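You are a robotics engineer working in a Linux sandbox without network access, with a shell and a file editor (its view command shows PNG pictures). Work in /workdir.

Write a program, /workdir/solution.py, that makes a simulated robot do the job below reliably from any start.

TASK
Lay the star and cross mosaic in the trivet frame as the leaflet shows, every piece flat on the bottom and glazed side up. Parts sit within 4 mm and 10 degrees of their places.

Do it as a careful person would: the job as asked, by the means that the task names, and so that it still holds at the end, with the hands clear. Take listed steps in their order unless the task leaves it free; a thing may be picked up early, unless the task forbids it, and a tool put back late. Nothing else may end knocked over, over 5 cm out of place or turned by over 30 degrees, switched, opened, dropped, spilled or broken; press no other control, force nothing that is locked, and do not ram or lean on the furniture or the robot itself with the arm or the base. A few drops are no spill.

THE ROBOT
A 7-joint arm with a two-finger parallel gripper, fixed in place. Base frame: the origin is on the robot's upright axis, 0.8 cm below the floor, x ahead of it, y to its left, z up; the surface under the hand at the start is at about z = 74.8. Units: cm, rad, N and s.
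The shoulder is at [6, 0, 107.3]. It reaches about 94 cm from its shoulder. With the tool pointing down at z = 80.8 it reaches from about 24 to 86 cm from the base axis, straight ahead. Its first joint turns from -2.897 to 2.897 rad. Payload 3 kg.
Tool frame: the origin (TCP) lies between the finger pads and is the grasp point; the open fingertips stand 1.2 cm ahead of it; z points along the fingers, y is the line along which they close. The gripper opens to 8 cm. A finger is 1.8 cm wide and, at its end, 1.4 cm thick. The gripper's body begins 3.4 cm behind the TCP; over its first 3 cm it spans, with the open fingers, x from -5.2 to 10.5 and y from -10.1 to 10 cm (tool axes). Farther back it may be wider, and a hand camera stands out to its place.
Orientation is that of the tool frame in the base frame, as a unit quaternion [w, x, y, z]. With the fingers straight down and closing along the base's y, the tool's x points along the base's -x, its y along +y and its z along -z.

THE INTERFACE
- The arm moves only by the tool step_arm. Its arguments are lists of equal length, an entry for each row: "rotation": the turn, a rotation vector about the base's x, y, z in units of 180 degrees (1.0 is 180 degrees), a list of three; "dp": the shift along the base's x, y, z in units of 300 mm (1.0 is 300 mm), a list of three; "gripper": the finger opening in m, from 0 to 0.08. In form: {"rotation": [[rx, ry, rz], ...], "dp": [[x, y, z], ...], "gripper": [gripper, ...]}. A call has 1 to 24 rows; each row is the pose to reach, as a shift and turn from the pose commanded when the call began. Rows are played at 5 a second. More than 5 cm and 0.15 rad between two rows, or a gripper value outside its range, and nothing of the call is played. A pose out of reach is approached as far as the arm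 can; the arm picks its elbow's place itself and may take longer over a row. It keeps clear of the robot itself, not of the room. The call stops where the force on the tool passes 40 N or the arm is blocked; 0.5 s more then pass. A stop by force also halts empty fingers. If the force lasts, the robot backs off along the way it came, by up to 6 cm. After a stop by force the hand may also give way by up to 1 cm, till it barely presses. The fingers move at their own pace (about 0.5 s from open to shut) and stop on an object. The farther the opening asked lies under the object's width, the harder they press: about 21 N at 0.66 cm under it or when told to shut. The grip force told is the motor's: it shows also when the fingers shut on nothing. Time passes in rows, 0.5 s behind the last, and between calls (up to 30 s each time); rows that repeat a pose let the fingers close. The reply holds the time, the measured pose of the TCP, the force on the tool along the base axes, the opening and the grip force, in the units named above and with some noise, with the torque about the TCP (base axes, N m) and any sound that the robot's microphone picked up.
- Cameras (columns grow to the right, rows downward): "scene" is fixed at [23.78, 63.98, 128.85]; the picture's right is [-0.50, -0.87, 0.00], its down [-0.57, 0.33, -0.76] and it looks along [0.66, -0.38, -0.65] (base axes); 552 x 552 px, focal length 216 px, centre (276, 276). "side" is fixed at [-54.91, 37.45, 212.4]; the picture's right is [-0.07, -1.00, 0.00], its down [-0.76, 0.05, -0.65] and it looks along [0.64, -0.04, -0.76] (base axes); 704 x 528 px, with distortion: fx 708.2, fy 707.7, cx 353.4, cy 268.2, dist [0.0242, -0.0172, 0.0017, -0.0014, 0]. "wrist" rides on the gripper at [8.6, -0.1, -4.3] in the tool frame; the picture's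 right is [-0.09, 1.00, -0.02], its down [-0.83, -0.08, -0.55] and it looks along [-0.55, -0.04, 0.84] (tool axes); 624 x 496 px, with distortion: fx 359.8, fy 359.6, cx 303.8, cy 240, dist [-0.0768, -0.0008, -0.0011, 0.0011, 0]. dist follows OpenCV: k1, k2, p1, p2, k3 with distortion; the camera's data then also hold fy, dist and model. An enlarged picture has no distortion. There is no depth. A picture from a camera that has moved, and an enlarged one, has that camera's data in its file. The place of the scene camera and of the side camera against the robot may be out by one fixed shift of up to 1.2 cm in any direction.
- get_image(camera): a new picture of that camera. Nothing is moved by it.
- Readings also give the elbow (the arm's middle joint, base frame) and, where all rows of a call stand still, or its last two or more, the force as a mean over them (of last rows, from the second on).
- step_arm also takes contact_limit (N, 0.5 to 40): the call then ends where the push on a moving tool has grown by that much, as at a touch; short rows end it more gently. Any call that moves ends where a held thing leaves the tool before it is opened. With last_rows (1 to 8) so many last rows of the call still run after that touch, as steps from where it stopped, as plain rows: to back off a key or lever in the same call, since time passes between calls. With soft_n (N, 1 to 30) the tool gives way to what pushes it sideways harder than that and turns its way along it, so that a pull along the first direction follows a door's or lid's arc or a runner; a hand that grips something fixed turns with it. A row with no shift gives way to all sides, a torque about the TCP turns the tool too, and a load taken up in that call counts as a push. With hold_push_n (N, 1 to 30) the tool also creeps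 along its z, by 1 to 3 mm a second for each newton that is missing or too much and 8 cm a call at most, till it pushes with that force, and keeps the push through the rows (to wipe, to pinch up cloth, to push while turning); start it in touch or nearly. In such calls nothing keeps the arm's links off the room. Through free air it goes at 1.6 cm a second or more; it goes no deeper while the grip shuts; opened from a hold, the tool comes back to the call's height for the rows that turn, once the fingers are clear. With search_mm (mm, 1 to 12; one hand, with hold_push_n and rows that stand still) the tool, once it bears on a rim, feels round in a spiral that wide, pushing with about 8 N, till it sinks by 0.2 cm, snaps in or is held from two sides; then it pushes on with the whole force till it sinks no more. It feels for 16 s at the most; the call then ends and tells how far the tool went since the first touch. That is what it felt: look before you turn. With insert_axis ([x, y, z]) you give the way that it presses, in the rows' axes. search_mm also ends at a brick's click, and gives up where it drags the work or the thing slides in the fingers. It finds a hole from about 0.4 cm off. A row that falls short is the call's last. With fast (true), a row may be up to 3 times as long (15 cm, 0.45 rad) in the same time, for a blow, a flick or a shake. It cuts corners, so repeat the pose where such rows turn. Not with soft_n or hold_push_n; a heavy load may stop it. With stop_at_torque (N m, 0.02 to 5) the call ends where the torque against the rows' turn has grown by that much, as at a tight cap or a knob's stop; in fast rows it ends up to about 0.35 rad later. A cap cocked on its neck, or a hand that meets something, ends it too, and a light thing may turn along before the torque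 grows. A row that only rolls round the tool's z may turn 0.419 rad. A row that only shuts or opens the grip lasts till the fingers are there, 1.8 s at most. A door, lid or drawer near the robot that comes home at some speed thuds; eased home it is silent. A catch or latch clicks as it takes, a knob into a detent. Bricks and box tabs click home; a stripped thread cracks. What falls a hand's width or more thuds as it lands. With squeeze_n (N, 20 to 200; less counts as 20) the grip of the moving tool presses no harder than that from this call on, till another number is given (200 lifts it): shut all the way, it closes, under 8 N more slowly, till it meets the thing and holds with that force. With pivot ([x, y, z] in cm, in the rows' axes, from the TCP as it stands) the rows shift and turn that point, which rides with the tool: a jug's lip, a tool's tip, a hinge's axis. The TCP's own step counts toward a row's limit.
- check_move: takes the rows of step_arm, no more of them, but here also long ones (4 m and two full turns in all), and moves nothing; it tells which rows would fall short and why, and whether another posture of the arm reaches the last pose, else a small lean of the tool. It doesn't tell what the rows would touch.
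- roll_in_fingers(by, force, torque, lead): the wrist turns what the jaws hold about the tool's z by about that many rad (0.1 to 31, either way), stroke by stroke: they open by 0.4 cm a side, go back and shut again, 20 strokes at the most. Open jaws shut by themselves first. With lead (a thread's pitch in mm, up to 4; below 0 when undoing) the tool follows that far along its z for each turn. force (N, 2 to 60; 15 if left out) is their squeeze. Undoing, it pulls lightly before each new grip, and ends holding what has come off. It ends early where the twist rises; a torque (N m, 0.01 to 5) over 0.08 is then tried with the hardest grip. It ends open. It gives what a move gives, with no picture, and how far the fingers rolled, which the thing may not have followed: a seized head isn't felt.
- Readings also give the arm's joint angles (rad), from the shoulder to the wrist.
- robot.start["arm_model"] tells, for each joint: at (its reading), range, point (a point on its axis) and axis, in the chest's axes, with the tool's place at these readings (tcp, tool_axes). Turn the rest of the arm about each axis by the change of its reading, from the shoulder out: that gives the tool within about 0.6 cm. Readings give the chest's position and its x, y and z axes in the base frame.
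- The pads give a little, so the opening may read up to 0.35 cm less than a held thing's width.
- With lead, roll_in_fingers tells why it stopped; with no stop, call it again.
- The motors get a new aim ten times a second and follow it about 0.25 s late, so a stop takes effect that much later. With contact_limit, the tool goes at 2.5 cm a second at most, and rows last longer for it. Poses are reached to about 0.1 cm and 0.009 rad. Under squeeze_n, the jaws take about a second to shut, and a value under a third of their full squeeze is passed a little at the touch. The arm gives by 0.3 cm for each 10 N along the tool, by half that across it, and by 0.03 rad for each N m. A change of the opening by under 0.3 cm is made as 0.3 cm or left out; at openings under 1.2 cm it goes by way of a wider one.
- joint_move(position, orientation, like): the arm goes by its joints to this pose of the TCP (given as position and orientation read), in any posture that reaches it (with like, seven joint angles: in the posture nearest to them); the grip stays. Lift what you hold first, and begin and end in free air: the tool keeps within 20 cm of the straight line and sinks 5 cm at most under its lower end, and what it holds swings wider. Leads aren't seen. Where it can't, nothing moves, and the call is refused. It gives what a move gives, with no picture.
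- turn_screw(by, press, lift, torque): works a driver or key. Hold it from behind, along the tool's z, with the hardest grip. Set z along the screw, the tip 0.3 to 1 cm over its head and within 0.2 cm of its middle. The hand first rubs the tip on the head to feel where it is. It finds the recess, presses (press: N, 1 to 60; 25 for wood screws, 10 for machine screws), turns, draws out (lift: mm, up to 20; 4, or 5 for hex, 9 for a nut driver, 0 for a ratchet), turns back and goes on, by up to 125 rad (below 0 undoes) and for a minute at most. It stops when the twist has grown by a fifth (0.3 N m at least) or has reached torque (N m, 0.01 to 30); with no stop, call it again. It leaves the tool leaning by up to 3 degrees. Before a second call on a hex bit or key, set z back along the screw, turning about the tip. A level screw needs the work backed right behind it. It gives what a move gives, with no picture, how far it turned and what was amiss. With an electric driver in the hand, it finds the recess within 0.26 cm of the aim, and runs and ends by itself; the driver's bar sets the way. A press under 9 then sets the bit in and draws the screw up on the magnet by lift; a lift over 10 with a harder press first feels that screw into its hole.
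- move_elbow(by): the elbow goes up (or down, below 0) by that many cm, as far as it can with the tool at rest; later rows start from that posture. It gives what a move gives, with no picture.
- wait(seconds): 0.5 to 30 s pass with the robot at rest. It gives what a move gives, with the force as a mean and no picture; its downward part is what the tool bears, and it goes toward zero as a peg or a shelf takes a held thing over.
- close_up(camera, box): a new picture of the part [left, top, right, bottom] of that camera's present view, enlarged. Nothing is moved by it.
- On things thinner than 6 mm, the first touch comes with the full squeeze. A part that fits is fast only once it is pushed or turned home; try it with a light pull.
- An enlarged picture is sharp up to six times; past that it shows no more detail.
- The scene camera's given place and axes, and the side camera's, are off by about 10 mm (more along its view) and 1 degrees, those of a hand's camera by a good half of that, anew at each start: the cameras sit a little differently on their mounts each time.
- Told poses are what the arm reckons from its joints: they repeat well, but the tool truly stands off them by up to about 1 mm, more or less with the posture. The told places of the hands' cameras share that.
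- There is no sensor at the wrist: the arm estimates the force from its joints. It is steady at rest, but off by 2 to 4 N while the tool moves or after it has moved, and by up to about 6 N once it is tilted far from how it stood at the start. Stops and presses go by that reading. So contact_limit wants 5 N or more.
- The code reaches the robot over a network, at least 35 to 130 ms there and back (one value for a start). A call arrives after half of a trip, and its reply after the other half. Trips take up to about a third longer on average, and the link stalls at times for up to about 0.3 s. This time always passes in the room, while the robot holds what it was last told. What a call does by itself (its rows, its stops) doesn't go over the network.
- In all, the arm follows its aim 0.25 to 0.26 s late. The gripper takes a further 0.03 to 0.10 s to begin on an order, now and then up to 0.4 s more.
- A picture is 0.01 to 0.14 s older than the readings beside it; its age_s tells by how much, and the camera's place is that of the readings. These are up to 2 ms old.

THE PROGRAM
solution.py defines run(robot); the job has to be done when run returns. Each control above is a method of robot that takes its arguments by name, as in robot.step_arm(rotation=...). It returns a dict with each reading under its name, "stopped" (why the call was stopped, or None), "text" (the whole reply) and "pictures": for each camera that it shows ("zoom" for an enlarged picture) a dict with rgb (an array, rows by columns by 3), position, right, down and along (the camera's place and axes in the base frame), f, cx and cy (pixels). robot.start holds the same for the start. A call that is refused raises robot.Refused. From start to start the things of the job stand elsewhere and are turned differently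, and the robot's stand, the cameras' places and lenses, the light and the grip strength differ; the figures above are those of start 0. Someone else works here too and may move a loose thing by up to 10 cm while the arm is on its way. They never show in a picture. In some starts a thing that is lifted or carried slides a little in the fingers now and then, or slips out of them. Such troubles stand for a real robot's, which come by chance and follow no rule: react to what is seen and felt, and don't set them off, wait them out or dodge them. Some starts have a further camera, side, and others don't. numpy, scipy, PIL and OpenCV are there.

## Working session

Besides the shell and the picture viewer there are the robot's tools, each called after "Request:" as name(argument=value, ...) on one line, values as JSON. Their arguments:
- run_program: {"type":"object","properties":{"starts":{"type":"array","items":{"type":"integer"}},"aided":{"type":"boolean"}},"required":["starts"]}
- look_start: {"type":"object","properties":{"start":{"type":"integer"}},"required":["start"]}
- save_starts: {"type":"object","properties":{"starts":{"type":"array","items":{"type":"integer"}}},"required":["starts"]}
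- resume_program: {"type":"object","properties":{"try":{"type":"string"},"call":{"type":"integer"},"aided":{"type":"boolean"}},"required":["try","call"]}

Start 0 reads:
time_s: 0.0
position: [49.6, 7.34, 102.42]
orientation: [0.0, 0.0, 1.0, 0.0]
force: [0.0, 0.0, 0.0]
wrist_torque: [0.0, 0.0, 0.0]
finger_gap: 8.01
grip_force: 0.0
joint angles: [0.136, -0.258, 0.03, 2.484, 0.01, 0.916, 0.161]
elbow: [5.9, 0.2, 140.0]
chest position: [0.01, 0.01, 107.29]
chest axes: [[1.0, -0.0002, 0.0], [0.0002, 1.0, 0.0], [0.0, 0.0, 1.0]]
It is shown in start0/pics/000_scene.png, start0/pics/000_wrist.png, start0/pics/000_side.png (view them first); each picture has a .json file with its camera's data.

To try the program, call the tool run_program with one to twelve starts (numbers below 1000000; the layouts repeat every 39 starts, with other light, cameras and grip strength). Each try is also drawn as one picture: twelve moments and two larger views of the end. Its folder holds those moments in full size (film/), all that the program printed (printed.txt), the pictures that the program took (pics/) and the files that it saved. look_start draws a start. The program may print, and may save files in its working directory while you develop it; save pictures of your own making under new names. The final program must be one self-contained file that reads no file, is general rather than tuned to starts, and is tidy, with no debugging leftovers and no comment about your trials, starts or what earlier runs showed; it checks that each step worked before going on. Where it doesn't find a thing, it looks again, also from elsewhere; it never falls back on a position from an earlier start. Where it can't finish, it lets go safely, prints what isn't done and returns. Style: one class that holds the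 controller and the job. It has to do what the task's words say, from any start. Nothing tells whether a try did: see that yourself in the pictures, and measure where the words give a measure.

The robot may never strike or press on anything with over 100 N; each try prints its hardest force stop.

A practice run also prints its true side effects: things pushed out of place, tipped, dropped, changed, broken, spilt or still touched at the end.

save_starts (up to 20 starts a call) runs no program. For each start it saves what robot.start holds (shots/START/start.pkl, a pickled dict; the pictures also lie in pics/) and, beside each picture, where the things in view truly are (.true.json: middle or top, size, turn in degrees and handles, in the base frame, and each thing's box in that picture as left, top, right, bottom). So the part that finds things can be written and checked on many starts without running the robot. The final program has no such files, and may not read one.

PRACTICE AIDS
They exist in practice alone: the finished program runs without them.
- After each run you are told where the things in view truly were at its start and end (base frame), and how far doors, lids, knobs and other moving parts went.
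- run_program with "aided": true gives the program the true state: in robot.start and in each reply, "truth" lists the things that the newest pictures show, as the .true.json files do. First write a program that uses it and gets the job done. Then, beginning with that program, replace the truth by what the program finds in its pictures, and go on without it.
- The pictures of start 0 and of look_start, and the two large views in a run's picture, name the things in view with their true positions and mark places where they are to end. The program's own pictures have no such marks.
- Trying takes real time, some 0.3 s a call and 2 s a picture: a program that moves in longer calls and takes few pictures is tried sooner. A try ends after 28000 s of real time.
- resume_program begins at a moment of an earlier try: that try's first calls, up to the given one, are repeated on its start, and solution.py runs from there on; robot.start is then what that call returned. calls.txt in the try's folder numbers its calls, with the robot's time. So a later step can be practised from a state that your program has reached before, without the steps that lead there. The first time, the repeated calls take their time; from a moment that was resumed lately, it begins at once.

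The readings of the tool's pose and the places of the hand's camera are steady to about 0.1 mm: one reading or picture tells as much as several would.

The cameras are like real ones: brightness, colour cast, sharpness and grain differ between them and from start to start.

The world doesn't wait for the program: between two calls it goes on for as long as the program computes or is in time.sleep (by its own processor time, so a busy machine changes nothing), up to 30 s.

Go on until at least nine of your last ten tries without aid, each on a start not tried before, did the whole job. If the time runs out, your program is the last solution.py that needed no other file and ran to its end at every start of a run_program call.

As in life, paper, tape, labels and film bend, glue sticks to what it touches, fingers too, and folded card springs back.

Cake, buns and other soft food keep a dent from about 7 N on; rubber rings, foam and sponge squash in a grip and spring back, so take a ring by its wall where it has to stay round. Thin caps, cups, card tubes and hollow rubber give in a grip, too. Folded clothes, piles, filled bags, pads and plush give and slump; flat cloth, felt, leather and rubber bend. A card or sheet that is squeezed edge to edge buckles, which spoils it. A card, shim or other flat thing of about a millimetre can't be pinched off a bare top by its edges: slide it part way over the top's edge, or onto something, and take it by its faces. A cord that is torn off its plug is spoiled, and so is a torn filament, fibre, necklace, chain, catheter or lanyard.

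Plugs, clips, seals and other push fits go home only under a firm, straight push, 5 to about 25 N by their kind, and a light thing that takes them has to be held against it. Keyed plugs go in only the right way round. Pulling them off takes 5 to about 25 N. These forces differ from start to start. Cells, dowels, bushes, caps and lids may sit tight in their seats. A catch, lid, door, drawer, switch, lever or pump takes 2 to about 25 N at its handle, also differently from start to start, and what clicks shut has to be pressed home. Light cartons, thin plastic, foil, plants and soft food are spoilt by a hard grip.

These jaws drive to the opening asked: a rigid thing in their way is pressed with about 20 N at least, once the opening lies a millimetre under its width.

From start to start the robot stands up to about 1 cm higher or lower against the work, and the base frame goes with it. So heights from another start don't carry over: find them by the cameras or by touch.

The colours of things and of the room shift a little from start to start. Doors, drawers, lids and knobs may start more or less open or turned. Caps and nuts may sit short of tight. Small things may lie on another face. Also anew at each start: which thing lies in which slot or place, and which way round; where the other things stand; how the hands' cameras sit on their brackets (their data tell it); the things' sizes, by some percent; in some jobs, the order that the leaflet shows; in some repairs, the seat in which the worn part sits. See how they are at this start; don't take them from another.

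```bash
cd /workdir && ls -laR . | head -50 && cat start0/pics/*.json; nproc; python3 -V; pip list 2>/dev/null | head -50
```

```text
.:
total 16
drwxr-xr-x  4 agent agent 4096 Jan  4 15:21 .
drwxr-xr-x 22 root  root  4096 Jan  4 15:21 ..
drwxr-xr-x  2 agent agent 4096 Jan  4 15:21 pics
drwxr-xr-x  3 agent agent 4096 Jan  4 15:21 start0

./pics:
total 8
drwxr-xr-x 2 agent agent 4096 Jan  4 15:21 .
drwxr-xr-x 4 agent agent 4096 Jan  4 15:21 ..

./start0:
total 12
drwxr-xr-x 3 agent agent 4096 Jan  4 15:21 .
drwxr-xr-x 4 agent agent 4096 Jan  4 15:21 ..
drwxr-xr-x 2 agent agent 4096 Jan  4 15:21 pics

./start0/pics:
total 1348
drwxr-xr-x 2 agent agent   4096 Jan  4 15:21 .
drwxr-xr-x 3 agent agent   4096 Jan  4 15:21 ..
-rw-r--r-- 1 agent agent    196 Jan  1  1970 000_scene.json
-rw-r--r-- 1 agent agent 425878 Jan  1  1970 000_scene.png
-rw-r--r-- 1 agent agent    274 Jan  1  1970 000_side.json
-rw-r--r-- 1 agent agent 494703 Jan  1  1970 000_side.png
-rw-r--r-- 1 agent agent    276 Jan  1  1970 000_wrist.json
-rw-r--r-- 1 agent agent 436355 Jan  1  1970 000_wrist.png
{"position": [23.78, 63.98, 128.85], "right": [-0.4976, -0.8674, 0.0], "down": [-0.5675, 0.3256, -0.7562], "along": [0.656, -0.3763, -0.6543], "f": 216.5, "cx": 276.0, "cy": 276.0, "age_s": 0.088}{"position": [-54.91, 37.45, 212.4], "right": [-0.0694, -0.9976, 0.0], "down": [-0.7624, 0.053, -0.645], "along": [0.6434, -0.0448, -0.7642], "f": 708.2, "cx": 353.4, "cy": 268.2, "fy": 707.7, "dist": [0.0242, -0.0172, 0.0017, -0.0014, 0], "model": "radial", "age_s": 0.089}{"position": [41.02, 7.19, 106.67], "right": [0.0905, 0.9958, 0.0136], "down": [0.8324, -0.0832, 0.5479], "along": [0.5467, -0.0383, -0.8365], "f": 359.8, "cx": 303.8, "cy": 240.0, "fy": 359.6, "dist": [-0.0768, -0.0008, -0.0011, 0.0011, 0], "model":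 "radial", "age_s": 0.093}2
Python 3.13.15
```

View /workdir/start0/pics/000_scene.png

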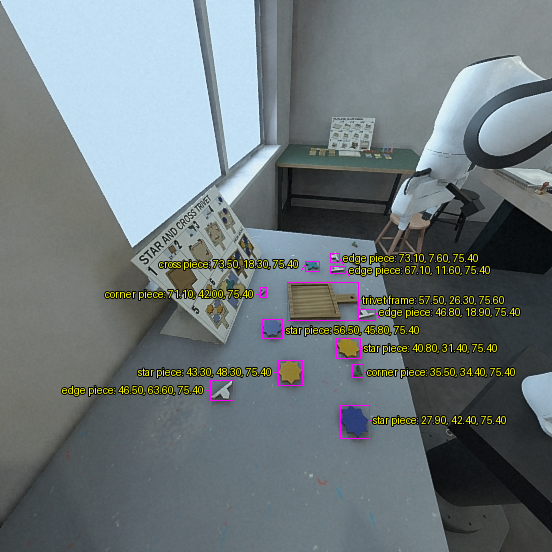

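View /workdir/start0/pics/000_wrist.png

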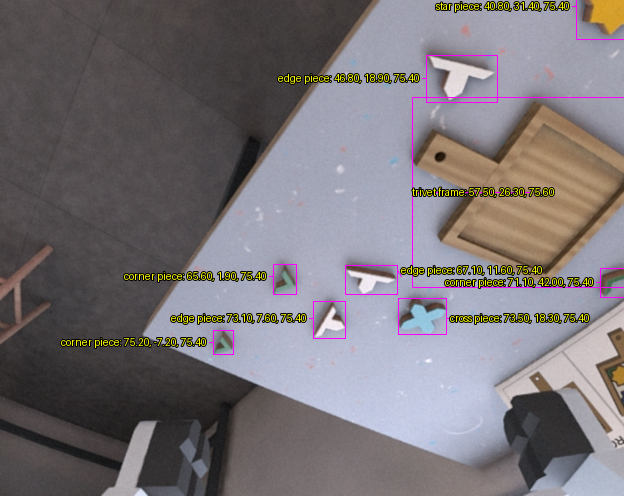

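View /workdir/start0/pics/000_side.png

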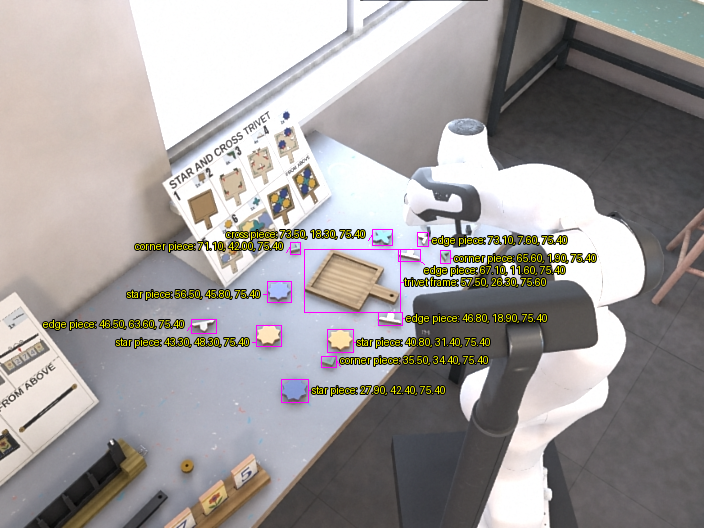

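Request:
save_starts(starts=[0,1,2,3,4,5,6,7,8,9,10,11,12,13,14,15,16,17,18,19])

```text
shots/0: start.pkl, pics/000_scene.true.json, pics/000_wrist.true.json, pics/000_side.true.json
shots/1: start.pkl, pics/000_scene.true.json, pics/000_wrist.true.json, pics/000_side.true.json
shots/2: start.pkl, pics/000_scene.true.json, pics/000_wrist.true.json, pics/000_side.true.json
shots/3: start.pkl, pics/000_scene.true.json, pics/000_wrist.true.json, pics/000_side.true.json
shots/4: start.pkl, pics/000_scene.true.json, pics/000_wrist.true.json, pics/000_side.true.json
shots/5: start.pkl, pics/000_scene.true.json, pics/000_wrist.true.json, pics/000_side.true.json
shots/6: start.pkl, pics/000_scene.true.json, pics/000_wrist.true.json, pics/000_side.true.json
shots/7: start.pkl, pics/000_scene.true.json, pics/000_wrist.true.json, pics/000_side.true.json
shots/8: start.pkl, pics/000_scene.true.json, pics/000_wrist.true.json, pics/000_side.true.json
shots/9: start.pkl, pics/000_scene.true.json, pics/000_wrist.true.json, pics/000_side.true.json
shots/10: start.pkl, pics/000_scene.true.json, pics/000_wrist.true.json, pics/000_side.true.json
shots/11: start.pkl, pics/000_scene.true.json, pics/000_wrist.true.json, pics/000_side.true.json
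shots/12: start.pkl, pics/000_scene.true.json, pics/000_wrist.true.json, pics/000_side.true.json
shots/13: start.pkl, pics/000_scene.true.json, pics/000_wrist.true.json, pics/000_side.true.json
shots/14: start.pkl, pics/000_scene.true.json, pics/000_wrist.true.json, pics/000_side.true.json
shots/15: start.pkl, pics/000_scene.true.json, pics/000_wrist.true.json, pics/000_side.true.json
shots/16: start.pkl, pics/000_scene.true.json, pics/000_wrist.true.json, pics/000_side.true.json
shots/17: start.pkl, pics/000_scene.true.json, pics/000_wrist.true.json, pics/000_side.true.json
shots/18: start.pkl, pics/000_scene.true.json, pics/000_wrist.true.json, pics/000_side.true.json
shots/19: start.pkl, pics/000_scene.true.json, pics/000_wrist.true.json, pics/000_side.true.json
```

```bash
cd /workdir && ls -R shots | head -30; cat shots/0/pics/*true.json | head -150
```

```text
shots:
0
1
10
11
12
13
14
15
16
17
18
19
2
3
4
5
6
7
8
9

shots/0:
pics
start.pkl

shots/0/pics:
000_scene.json
000_scene.png
000_scene.true.json
{"time_s": 0.0, "things": [{"name": "trivet frame", "centre": [57.5, 26.3, 75.6], "size": [15.0, 21.9, 1.6], "yaw": -29.0, "tilt": 0, "foot_top_z": [74.9, 76.4], "box": [287, 282, 358, 320]}, {"name": "corner piece", "centre": [35.5, 34.4, 75.4], "size": [2.8, 2.8, 1.2], "yaw": -23.0, "tilt": 0, "foot_top_z": [74.8, 76.0], "box": [352, 364, 363, 377]}, {"name": "edge piece", "centre": [46.5, 63.6, 75.4], "size": [5.8, 2.9, 1.2], "yaw": 100.0, "tilt": 0, "foot_top_z": [74.8, 76.0], "box": [210, 380, 233, 400]}, {"name": "star piece", "centre": [27.9, 42.4, 75.4], "size": [6.0, 6.0, 1.2], "yaw": 152.0, "tilt": 0, "foot_top_z": [74.8, 76.0], "box": [340, 405, 369, 438]}, {"name": "corner piece", "centre": [71.1, 42.0, 75.4], "size": [2.8, 2.8, 1.2], "yaw": 16.0, "tilt":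 0, "foot_top_z": [74.8, 76.0], "box": [260, 287, 266, 297]}, {"name": "edge piece", "centre": [67.1, 11.6, 75.4], "size": [5.8, 2.9, 1.2], "yaw": -110.0, "tilt": 0, "foot_top_z": [74.8, 76.0], "box": [330, 266, 345, 273]}, {"name": "star piece", "centre": [40.8, 31.4, 75.4], "size": [6.0, 6.0, 1.2], "yaw": -47.0, "tilt": 0, "foot_top_z": [74.8, 76.0], "box": [336, 338, 360, 358]}, {"name": "corner piece", "centre": [65.6, 1.9, 75.4], "size": [2.8, 2.8, 1.2], "yaw": -161.0, "tilt": 0, "foot_top_z": [74.8, 76.0]}, {"name": "edge piece", "centre": [73.1, 7.6, 75.4], "size": [5.8, 2.9, 1.2], "yaw": -27.0, "tilt": 0, "foot_top_z": [74.8, 76.0], "box": [330, 253, 339, 262]}, {"name": "star piece", "centre": [56.5, 45.8, 75.4], "size": [6.0, 6.0, 1.2], "yaw": -3.0, "tilt": 0, "foot_top_z": [74.8, 76.0], "box": [262, 319, 282, 338]}, {"name": "corner piece", "centre": [75.2, -7.2, 75.4], "size": [2.8, 2.8, 1.2], "yaw": -164.0, "tilt": 0, "foot_top_z": [74.8, 76.0]}, {"name": "edge piece", "centre": [46.8, 18.9, 75.4], "size": [5.8, 2.9, 1.2], "yaw": -106.0, "tilt": 0, "foot_top_z": [74.8, 76.0], "box": [358, 309, 375, 320]}, {"name": "star piece", "centre": [43.3, 48.3, 75.4], "size": [6.0, 6.0, 1.2], "yaw": 153.0, "tilt": 0, "foot_top_z": [74.8, 76.0], "box": [278, 360, 302, 385]}, {"name": "cross piece", "centre": [73.5, 18.3, 75.4], "size": [6.0, 6.0, 1.2], "yaw": -155.0, "tilt": 0, "foot_top_z": [74.8, 76.0], "box": [305, 261, 319, 271]}]}{"time_s": 0.0, "things": [{"name": "trivet frame", "centre": [57.5, 26.3, 75.6], "size": [15.0, 21.9, 1.6], "yaw": -29.0, "tilt": 0, "foot_top_z": [74.9, 76.4], "box": [304, 249, 400, 312]}, {"name": "corner piece", "centre": [35.5, 34.4, 75.4], "size": [2.8, 2.8, 1.2], "yaw": -23.0, "tilt": 0, "foot_top_z": [74.8, 76.0], "box": [321, 356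, 336, 367]}, {"name": "edge piece", "centre": [46.5, 63.6, 75.4], "size": [5.8, 2.9, 1.2], "yaw": 100.0, "tilt": 0, "foot_top_z": [74.8, 76.0], "box": [191, 319, 216, 333]}, {"name": "star piece", "centre": [27.9, 42.4, 75.4], "size": [6.0, 6.0, 1.2], "yaw": 152.0, "tilt": 0, "foot_top_z": [74.8, 76.0], "box": [281, 379, 308, 402]}, {"name": "corner piece", "centre": [71.1, 42.0, 75.4], "size": [2.8, 2.8, 1.2], "yaw": 16.0, "tilt": 0, "foot_top_z": [74.8, 76.0], "box": [290, 242, 300, 254]}, {"name": "edge piece", "centre": [67.1, 11.6, 75.4], "size": [5.8, 2.9, 1.2], "yaw": -110.0, "tilt": 0, "foot_top_z": [74.8, 76.0], "box": [398, 249, 420, 261]}, {"name": "star piece", "centre": [40.8, 31.4, 75.4], "size": [6.0, 6.0, 1.2], "yaw": -47.0, "tilt": 0, "foot_top_z": [74.8, 76.0], "box": [327, 329, 353, 352]}, {"name": "corner piece", "centre": [65.6, 1.9, 75.4], "size": [2.8, 2.8, 1.2], "yaw": -161.0, "tilt": 0, "foot_top_z": [74.8, 76.0], "box": [440, 250, 450, 263]}, {"name": "edge piece", "centre": [73.1, 7.6, 75.4], "size": [5.8, 2.9, 1.2], "yaw": -27.0, "tilt": 0, "foot_top_z": [74.8, 76.0], "box": [417, 232, 428, 246]}, {"name": "star piece", "centre": [56.5, 45.8, 75.4], "size": [6.0, 6.0, 1.2], "yaw": -3.0, "tilt": 0, "foot_top_z": [74.8, 76.0], "box": [267, 281, 291, 302]}, {"name": "corner piece", "centre": [75.2, -7.2, 75.4], "size": [2.8, 2.8, 1.2], "yaw": -164.0, "tilt": 0, "foot_top_z": [74.8, 76.0]}, {"name": "edge piece", "centre": [46.8, 18.9, 75.4], "size": [5.8, 2.9, 1.2], "yaw": -106.0, "tilt": 0, "foot_top_z": [74.8, 76.0], "box": [378, 312, 402, 325]}, {"name": "star piece", "centre": [43.3, 48.3, 75.4], "size": [6.0, 6.0, 1.2], "yaw": 153.0, "tilt": 0, "foot_top_z": [74.8, 76.0], "box": [256, 325, 281, 346]}, {"name": "cross piece", "centre": [73.5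, 18.3, 75.4], "size": [6.0, 6.0, 1.2], "yaw": -155.0, "tilt": 0, "foot_top_z": [74.8, 76.0], "box": [372, 229, 392, 245]}]}{"time_s": 0.0, "things": [{"name": "trivet frame", "centre": [57.5, 26.3, 75.6], "size": [15.0, 21.9, 1.6], "yaw": -29.0, "tilt": 0, "foot_top_z": [74.9, 76.4], "box": [412, 97, 650, 287]}, {"name": "corner piece", "centre": [35.5, 34.4, 75.4], "size": [2.8, 2.8, 1.2], "yaw": -23.0, "tilt": 0, "foot_top_z": [74.8, 76.0]}, {"name": "edge piece", "centre": [46.5, 63.6, 75.4], "size": [5.8, 2.9, 1.2], "yaw": 100.0, "tilt": 0, "foot_top_z": [74.8, 76.0]}, {"name": "star piece", "centre": [27.9, 42.4, 75.4], "size": [6.0, 6.0, 1.2], "yaw": 152.0, "tilt": 0, "foot_top_z": [74.8, 76.0]}, {"name": "corner piece", "centre": [71.1, 42.0, 75.4], "size": [2.8, 2.8, 1.2], "yaw": 16.0, "tilt": 0, "foot_top_z": [74.8, 76.0], "box": [600, 268, 629, 297]}, {"name": "edge piece", "centre": [67.1, 11.6, 75.4], "size": [5.8, 2.9, 1.2], "yaw": -110.0, "tilt": 0, "foot_top_z": [74.8, 76.0], "box": [345, 265, 397, 294]}, {"name": "star piece", "centre": [40.8, 31.4, 75.4], "size": [6.0, 6.0, 1.2], "yaw": -47.0, "tilt": 0, "foot_top_z": [74.8, 76.0], "box": [576, -29, 639, 39]}, {"name": "corner piece", "centre": [65.6, 1.9, 75.4], "size": [2.8, 2.8, 1.2], "yaw": -161.0, "tilt": 0, "foot_top_z": [74.8, 76.0], "box": [273, 264, 296, 294]}, {"name": "edge piece", "centre": [73.1, 7.6, 75.4], "size": [5.8, 2.9, 1.2], "yaw": -27.0, "tilt": 0, "foot_top_z": [74.8, 76.0], "box": [313, 301, 345, 338]}, {"name": "star piece", "centre": [56.5, 45.8, 75.4], "size": [6.0, 6.0, 1.2], "yaw": -3.0, "tilt": 0, "foot_top_z": [74.8, 76.0]}, {"name": "corner piece", "centre": [75.2, -7.2, 75.4], "size": [2.8, 2.8, 1.2], "yaw": -164.0, "tilt": 0, "foot_top_z": [74.8, 76.0], "box": [213, 330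, 233, 354]}, {"name": "edge piece", "centre": [46.8, 18.9, 75.4], "size": [5.8, 2.9, 1.2], "yaw": -106.0, "tilt": 0, "foot_top_z": [74.8, 76.0], "box": [426, 55, 497, 102]}, {"name": "star piece", "centre": [43.3, 48.3, 75.4], "size": [6.0, 6.0, 1.2], "yaw": 153.0, "tilt": 0, "foot_top_z": [74.8, 76.0]}, {"name": "cross piece", "centre": [73.5, 18.3, 75.4], "size": [6.0, 6.0, 1.2], "yaw": -155.0, "tilt": 0, "foot_top_z": [74.8, 76.0], "box": [398, 298, 446, 334]}]}
```

Request:
save_starts(starts=[20,21,22,23,24,25,26,27,28,29,30,31,32,33,34,35,36,37,38])

```text
shots/20: start.pkl, pics/000_scene.true.json, pics/000_wrist.true.json, pics/000_side.true.json
shots/21: start.pkl, pics/000_scene.true.json, pics/000_wrist.true.json, pics/000_side.true.json
shots/22: start.pkl, pics/000_scene.true.json, pics/000_wrist.true.json, pics/000_side.true.json
shots/23: start.pkl, pics/000_scene.true.json, pics/000_wrist.true.json, pics/000_side.true.json
shots/24: start.pkl, pics/000_scene.true.json, pics/000_wrist.true.json, pics/000_side.true.json
shots/25: start.pkl, pics/000_scene.true.json, pics/000_wrist.true.json, pics/000_side.true.json
shots/26: start.pkl, pics/000_scene.true.json, pics/000_wrist.true.json, pics/000_side.true.json
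shots/27: start.pkl, pics/000_scene.true.json, pics/000_wrist.true.json, pics/000_side.true.json
shots/28: start.pkl, pics/000_scene.true.json, pics/000_wrist.true.json, pics/000_side.true.json
shots/29: start.pkl, pics/000_scene.true.json, pics/000_wrist.true.json, pics/000_side.true.json
shots/30: start.pkl, pics/000_scene.true.json, pics/000_wrist.true.json, pics/000_side.true.json
shots/31: start.pkl, pics/000_scene.true.json, pics/000_wrist.true.json, pics/000_side.true.json
shots/32: start.pkl, pics/000_scene.true.json, pics/000_wrist.true.json, pics/000_side.true.json
shots/33: start.pkl, pics/000_scene.true.json, pics/000_wrist.true.json, pics/000_side.true.json
shots/34: start.pkl, pics/000_scene.true.json, pics/000_wrist.true.json, pics/000_side.true.json
shots/35: start.pkl, pics/000_scene.true.json, pics/000_wrist.true.json, pics/000_side.true.json
shots/36: start.pkl, pics/000_scene.true.json, pics/000_wrist.true.json, pics/000_side.true.json
shots/37: start.pkl, pics/000_scene.true.json, pics/000_wrist.true.json, pics/000_side.true.json
shots/38: start.pkl, pics/000_scene.true.json, pics/000_wrist.true.json, pics/000_side.true.json
```

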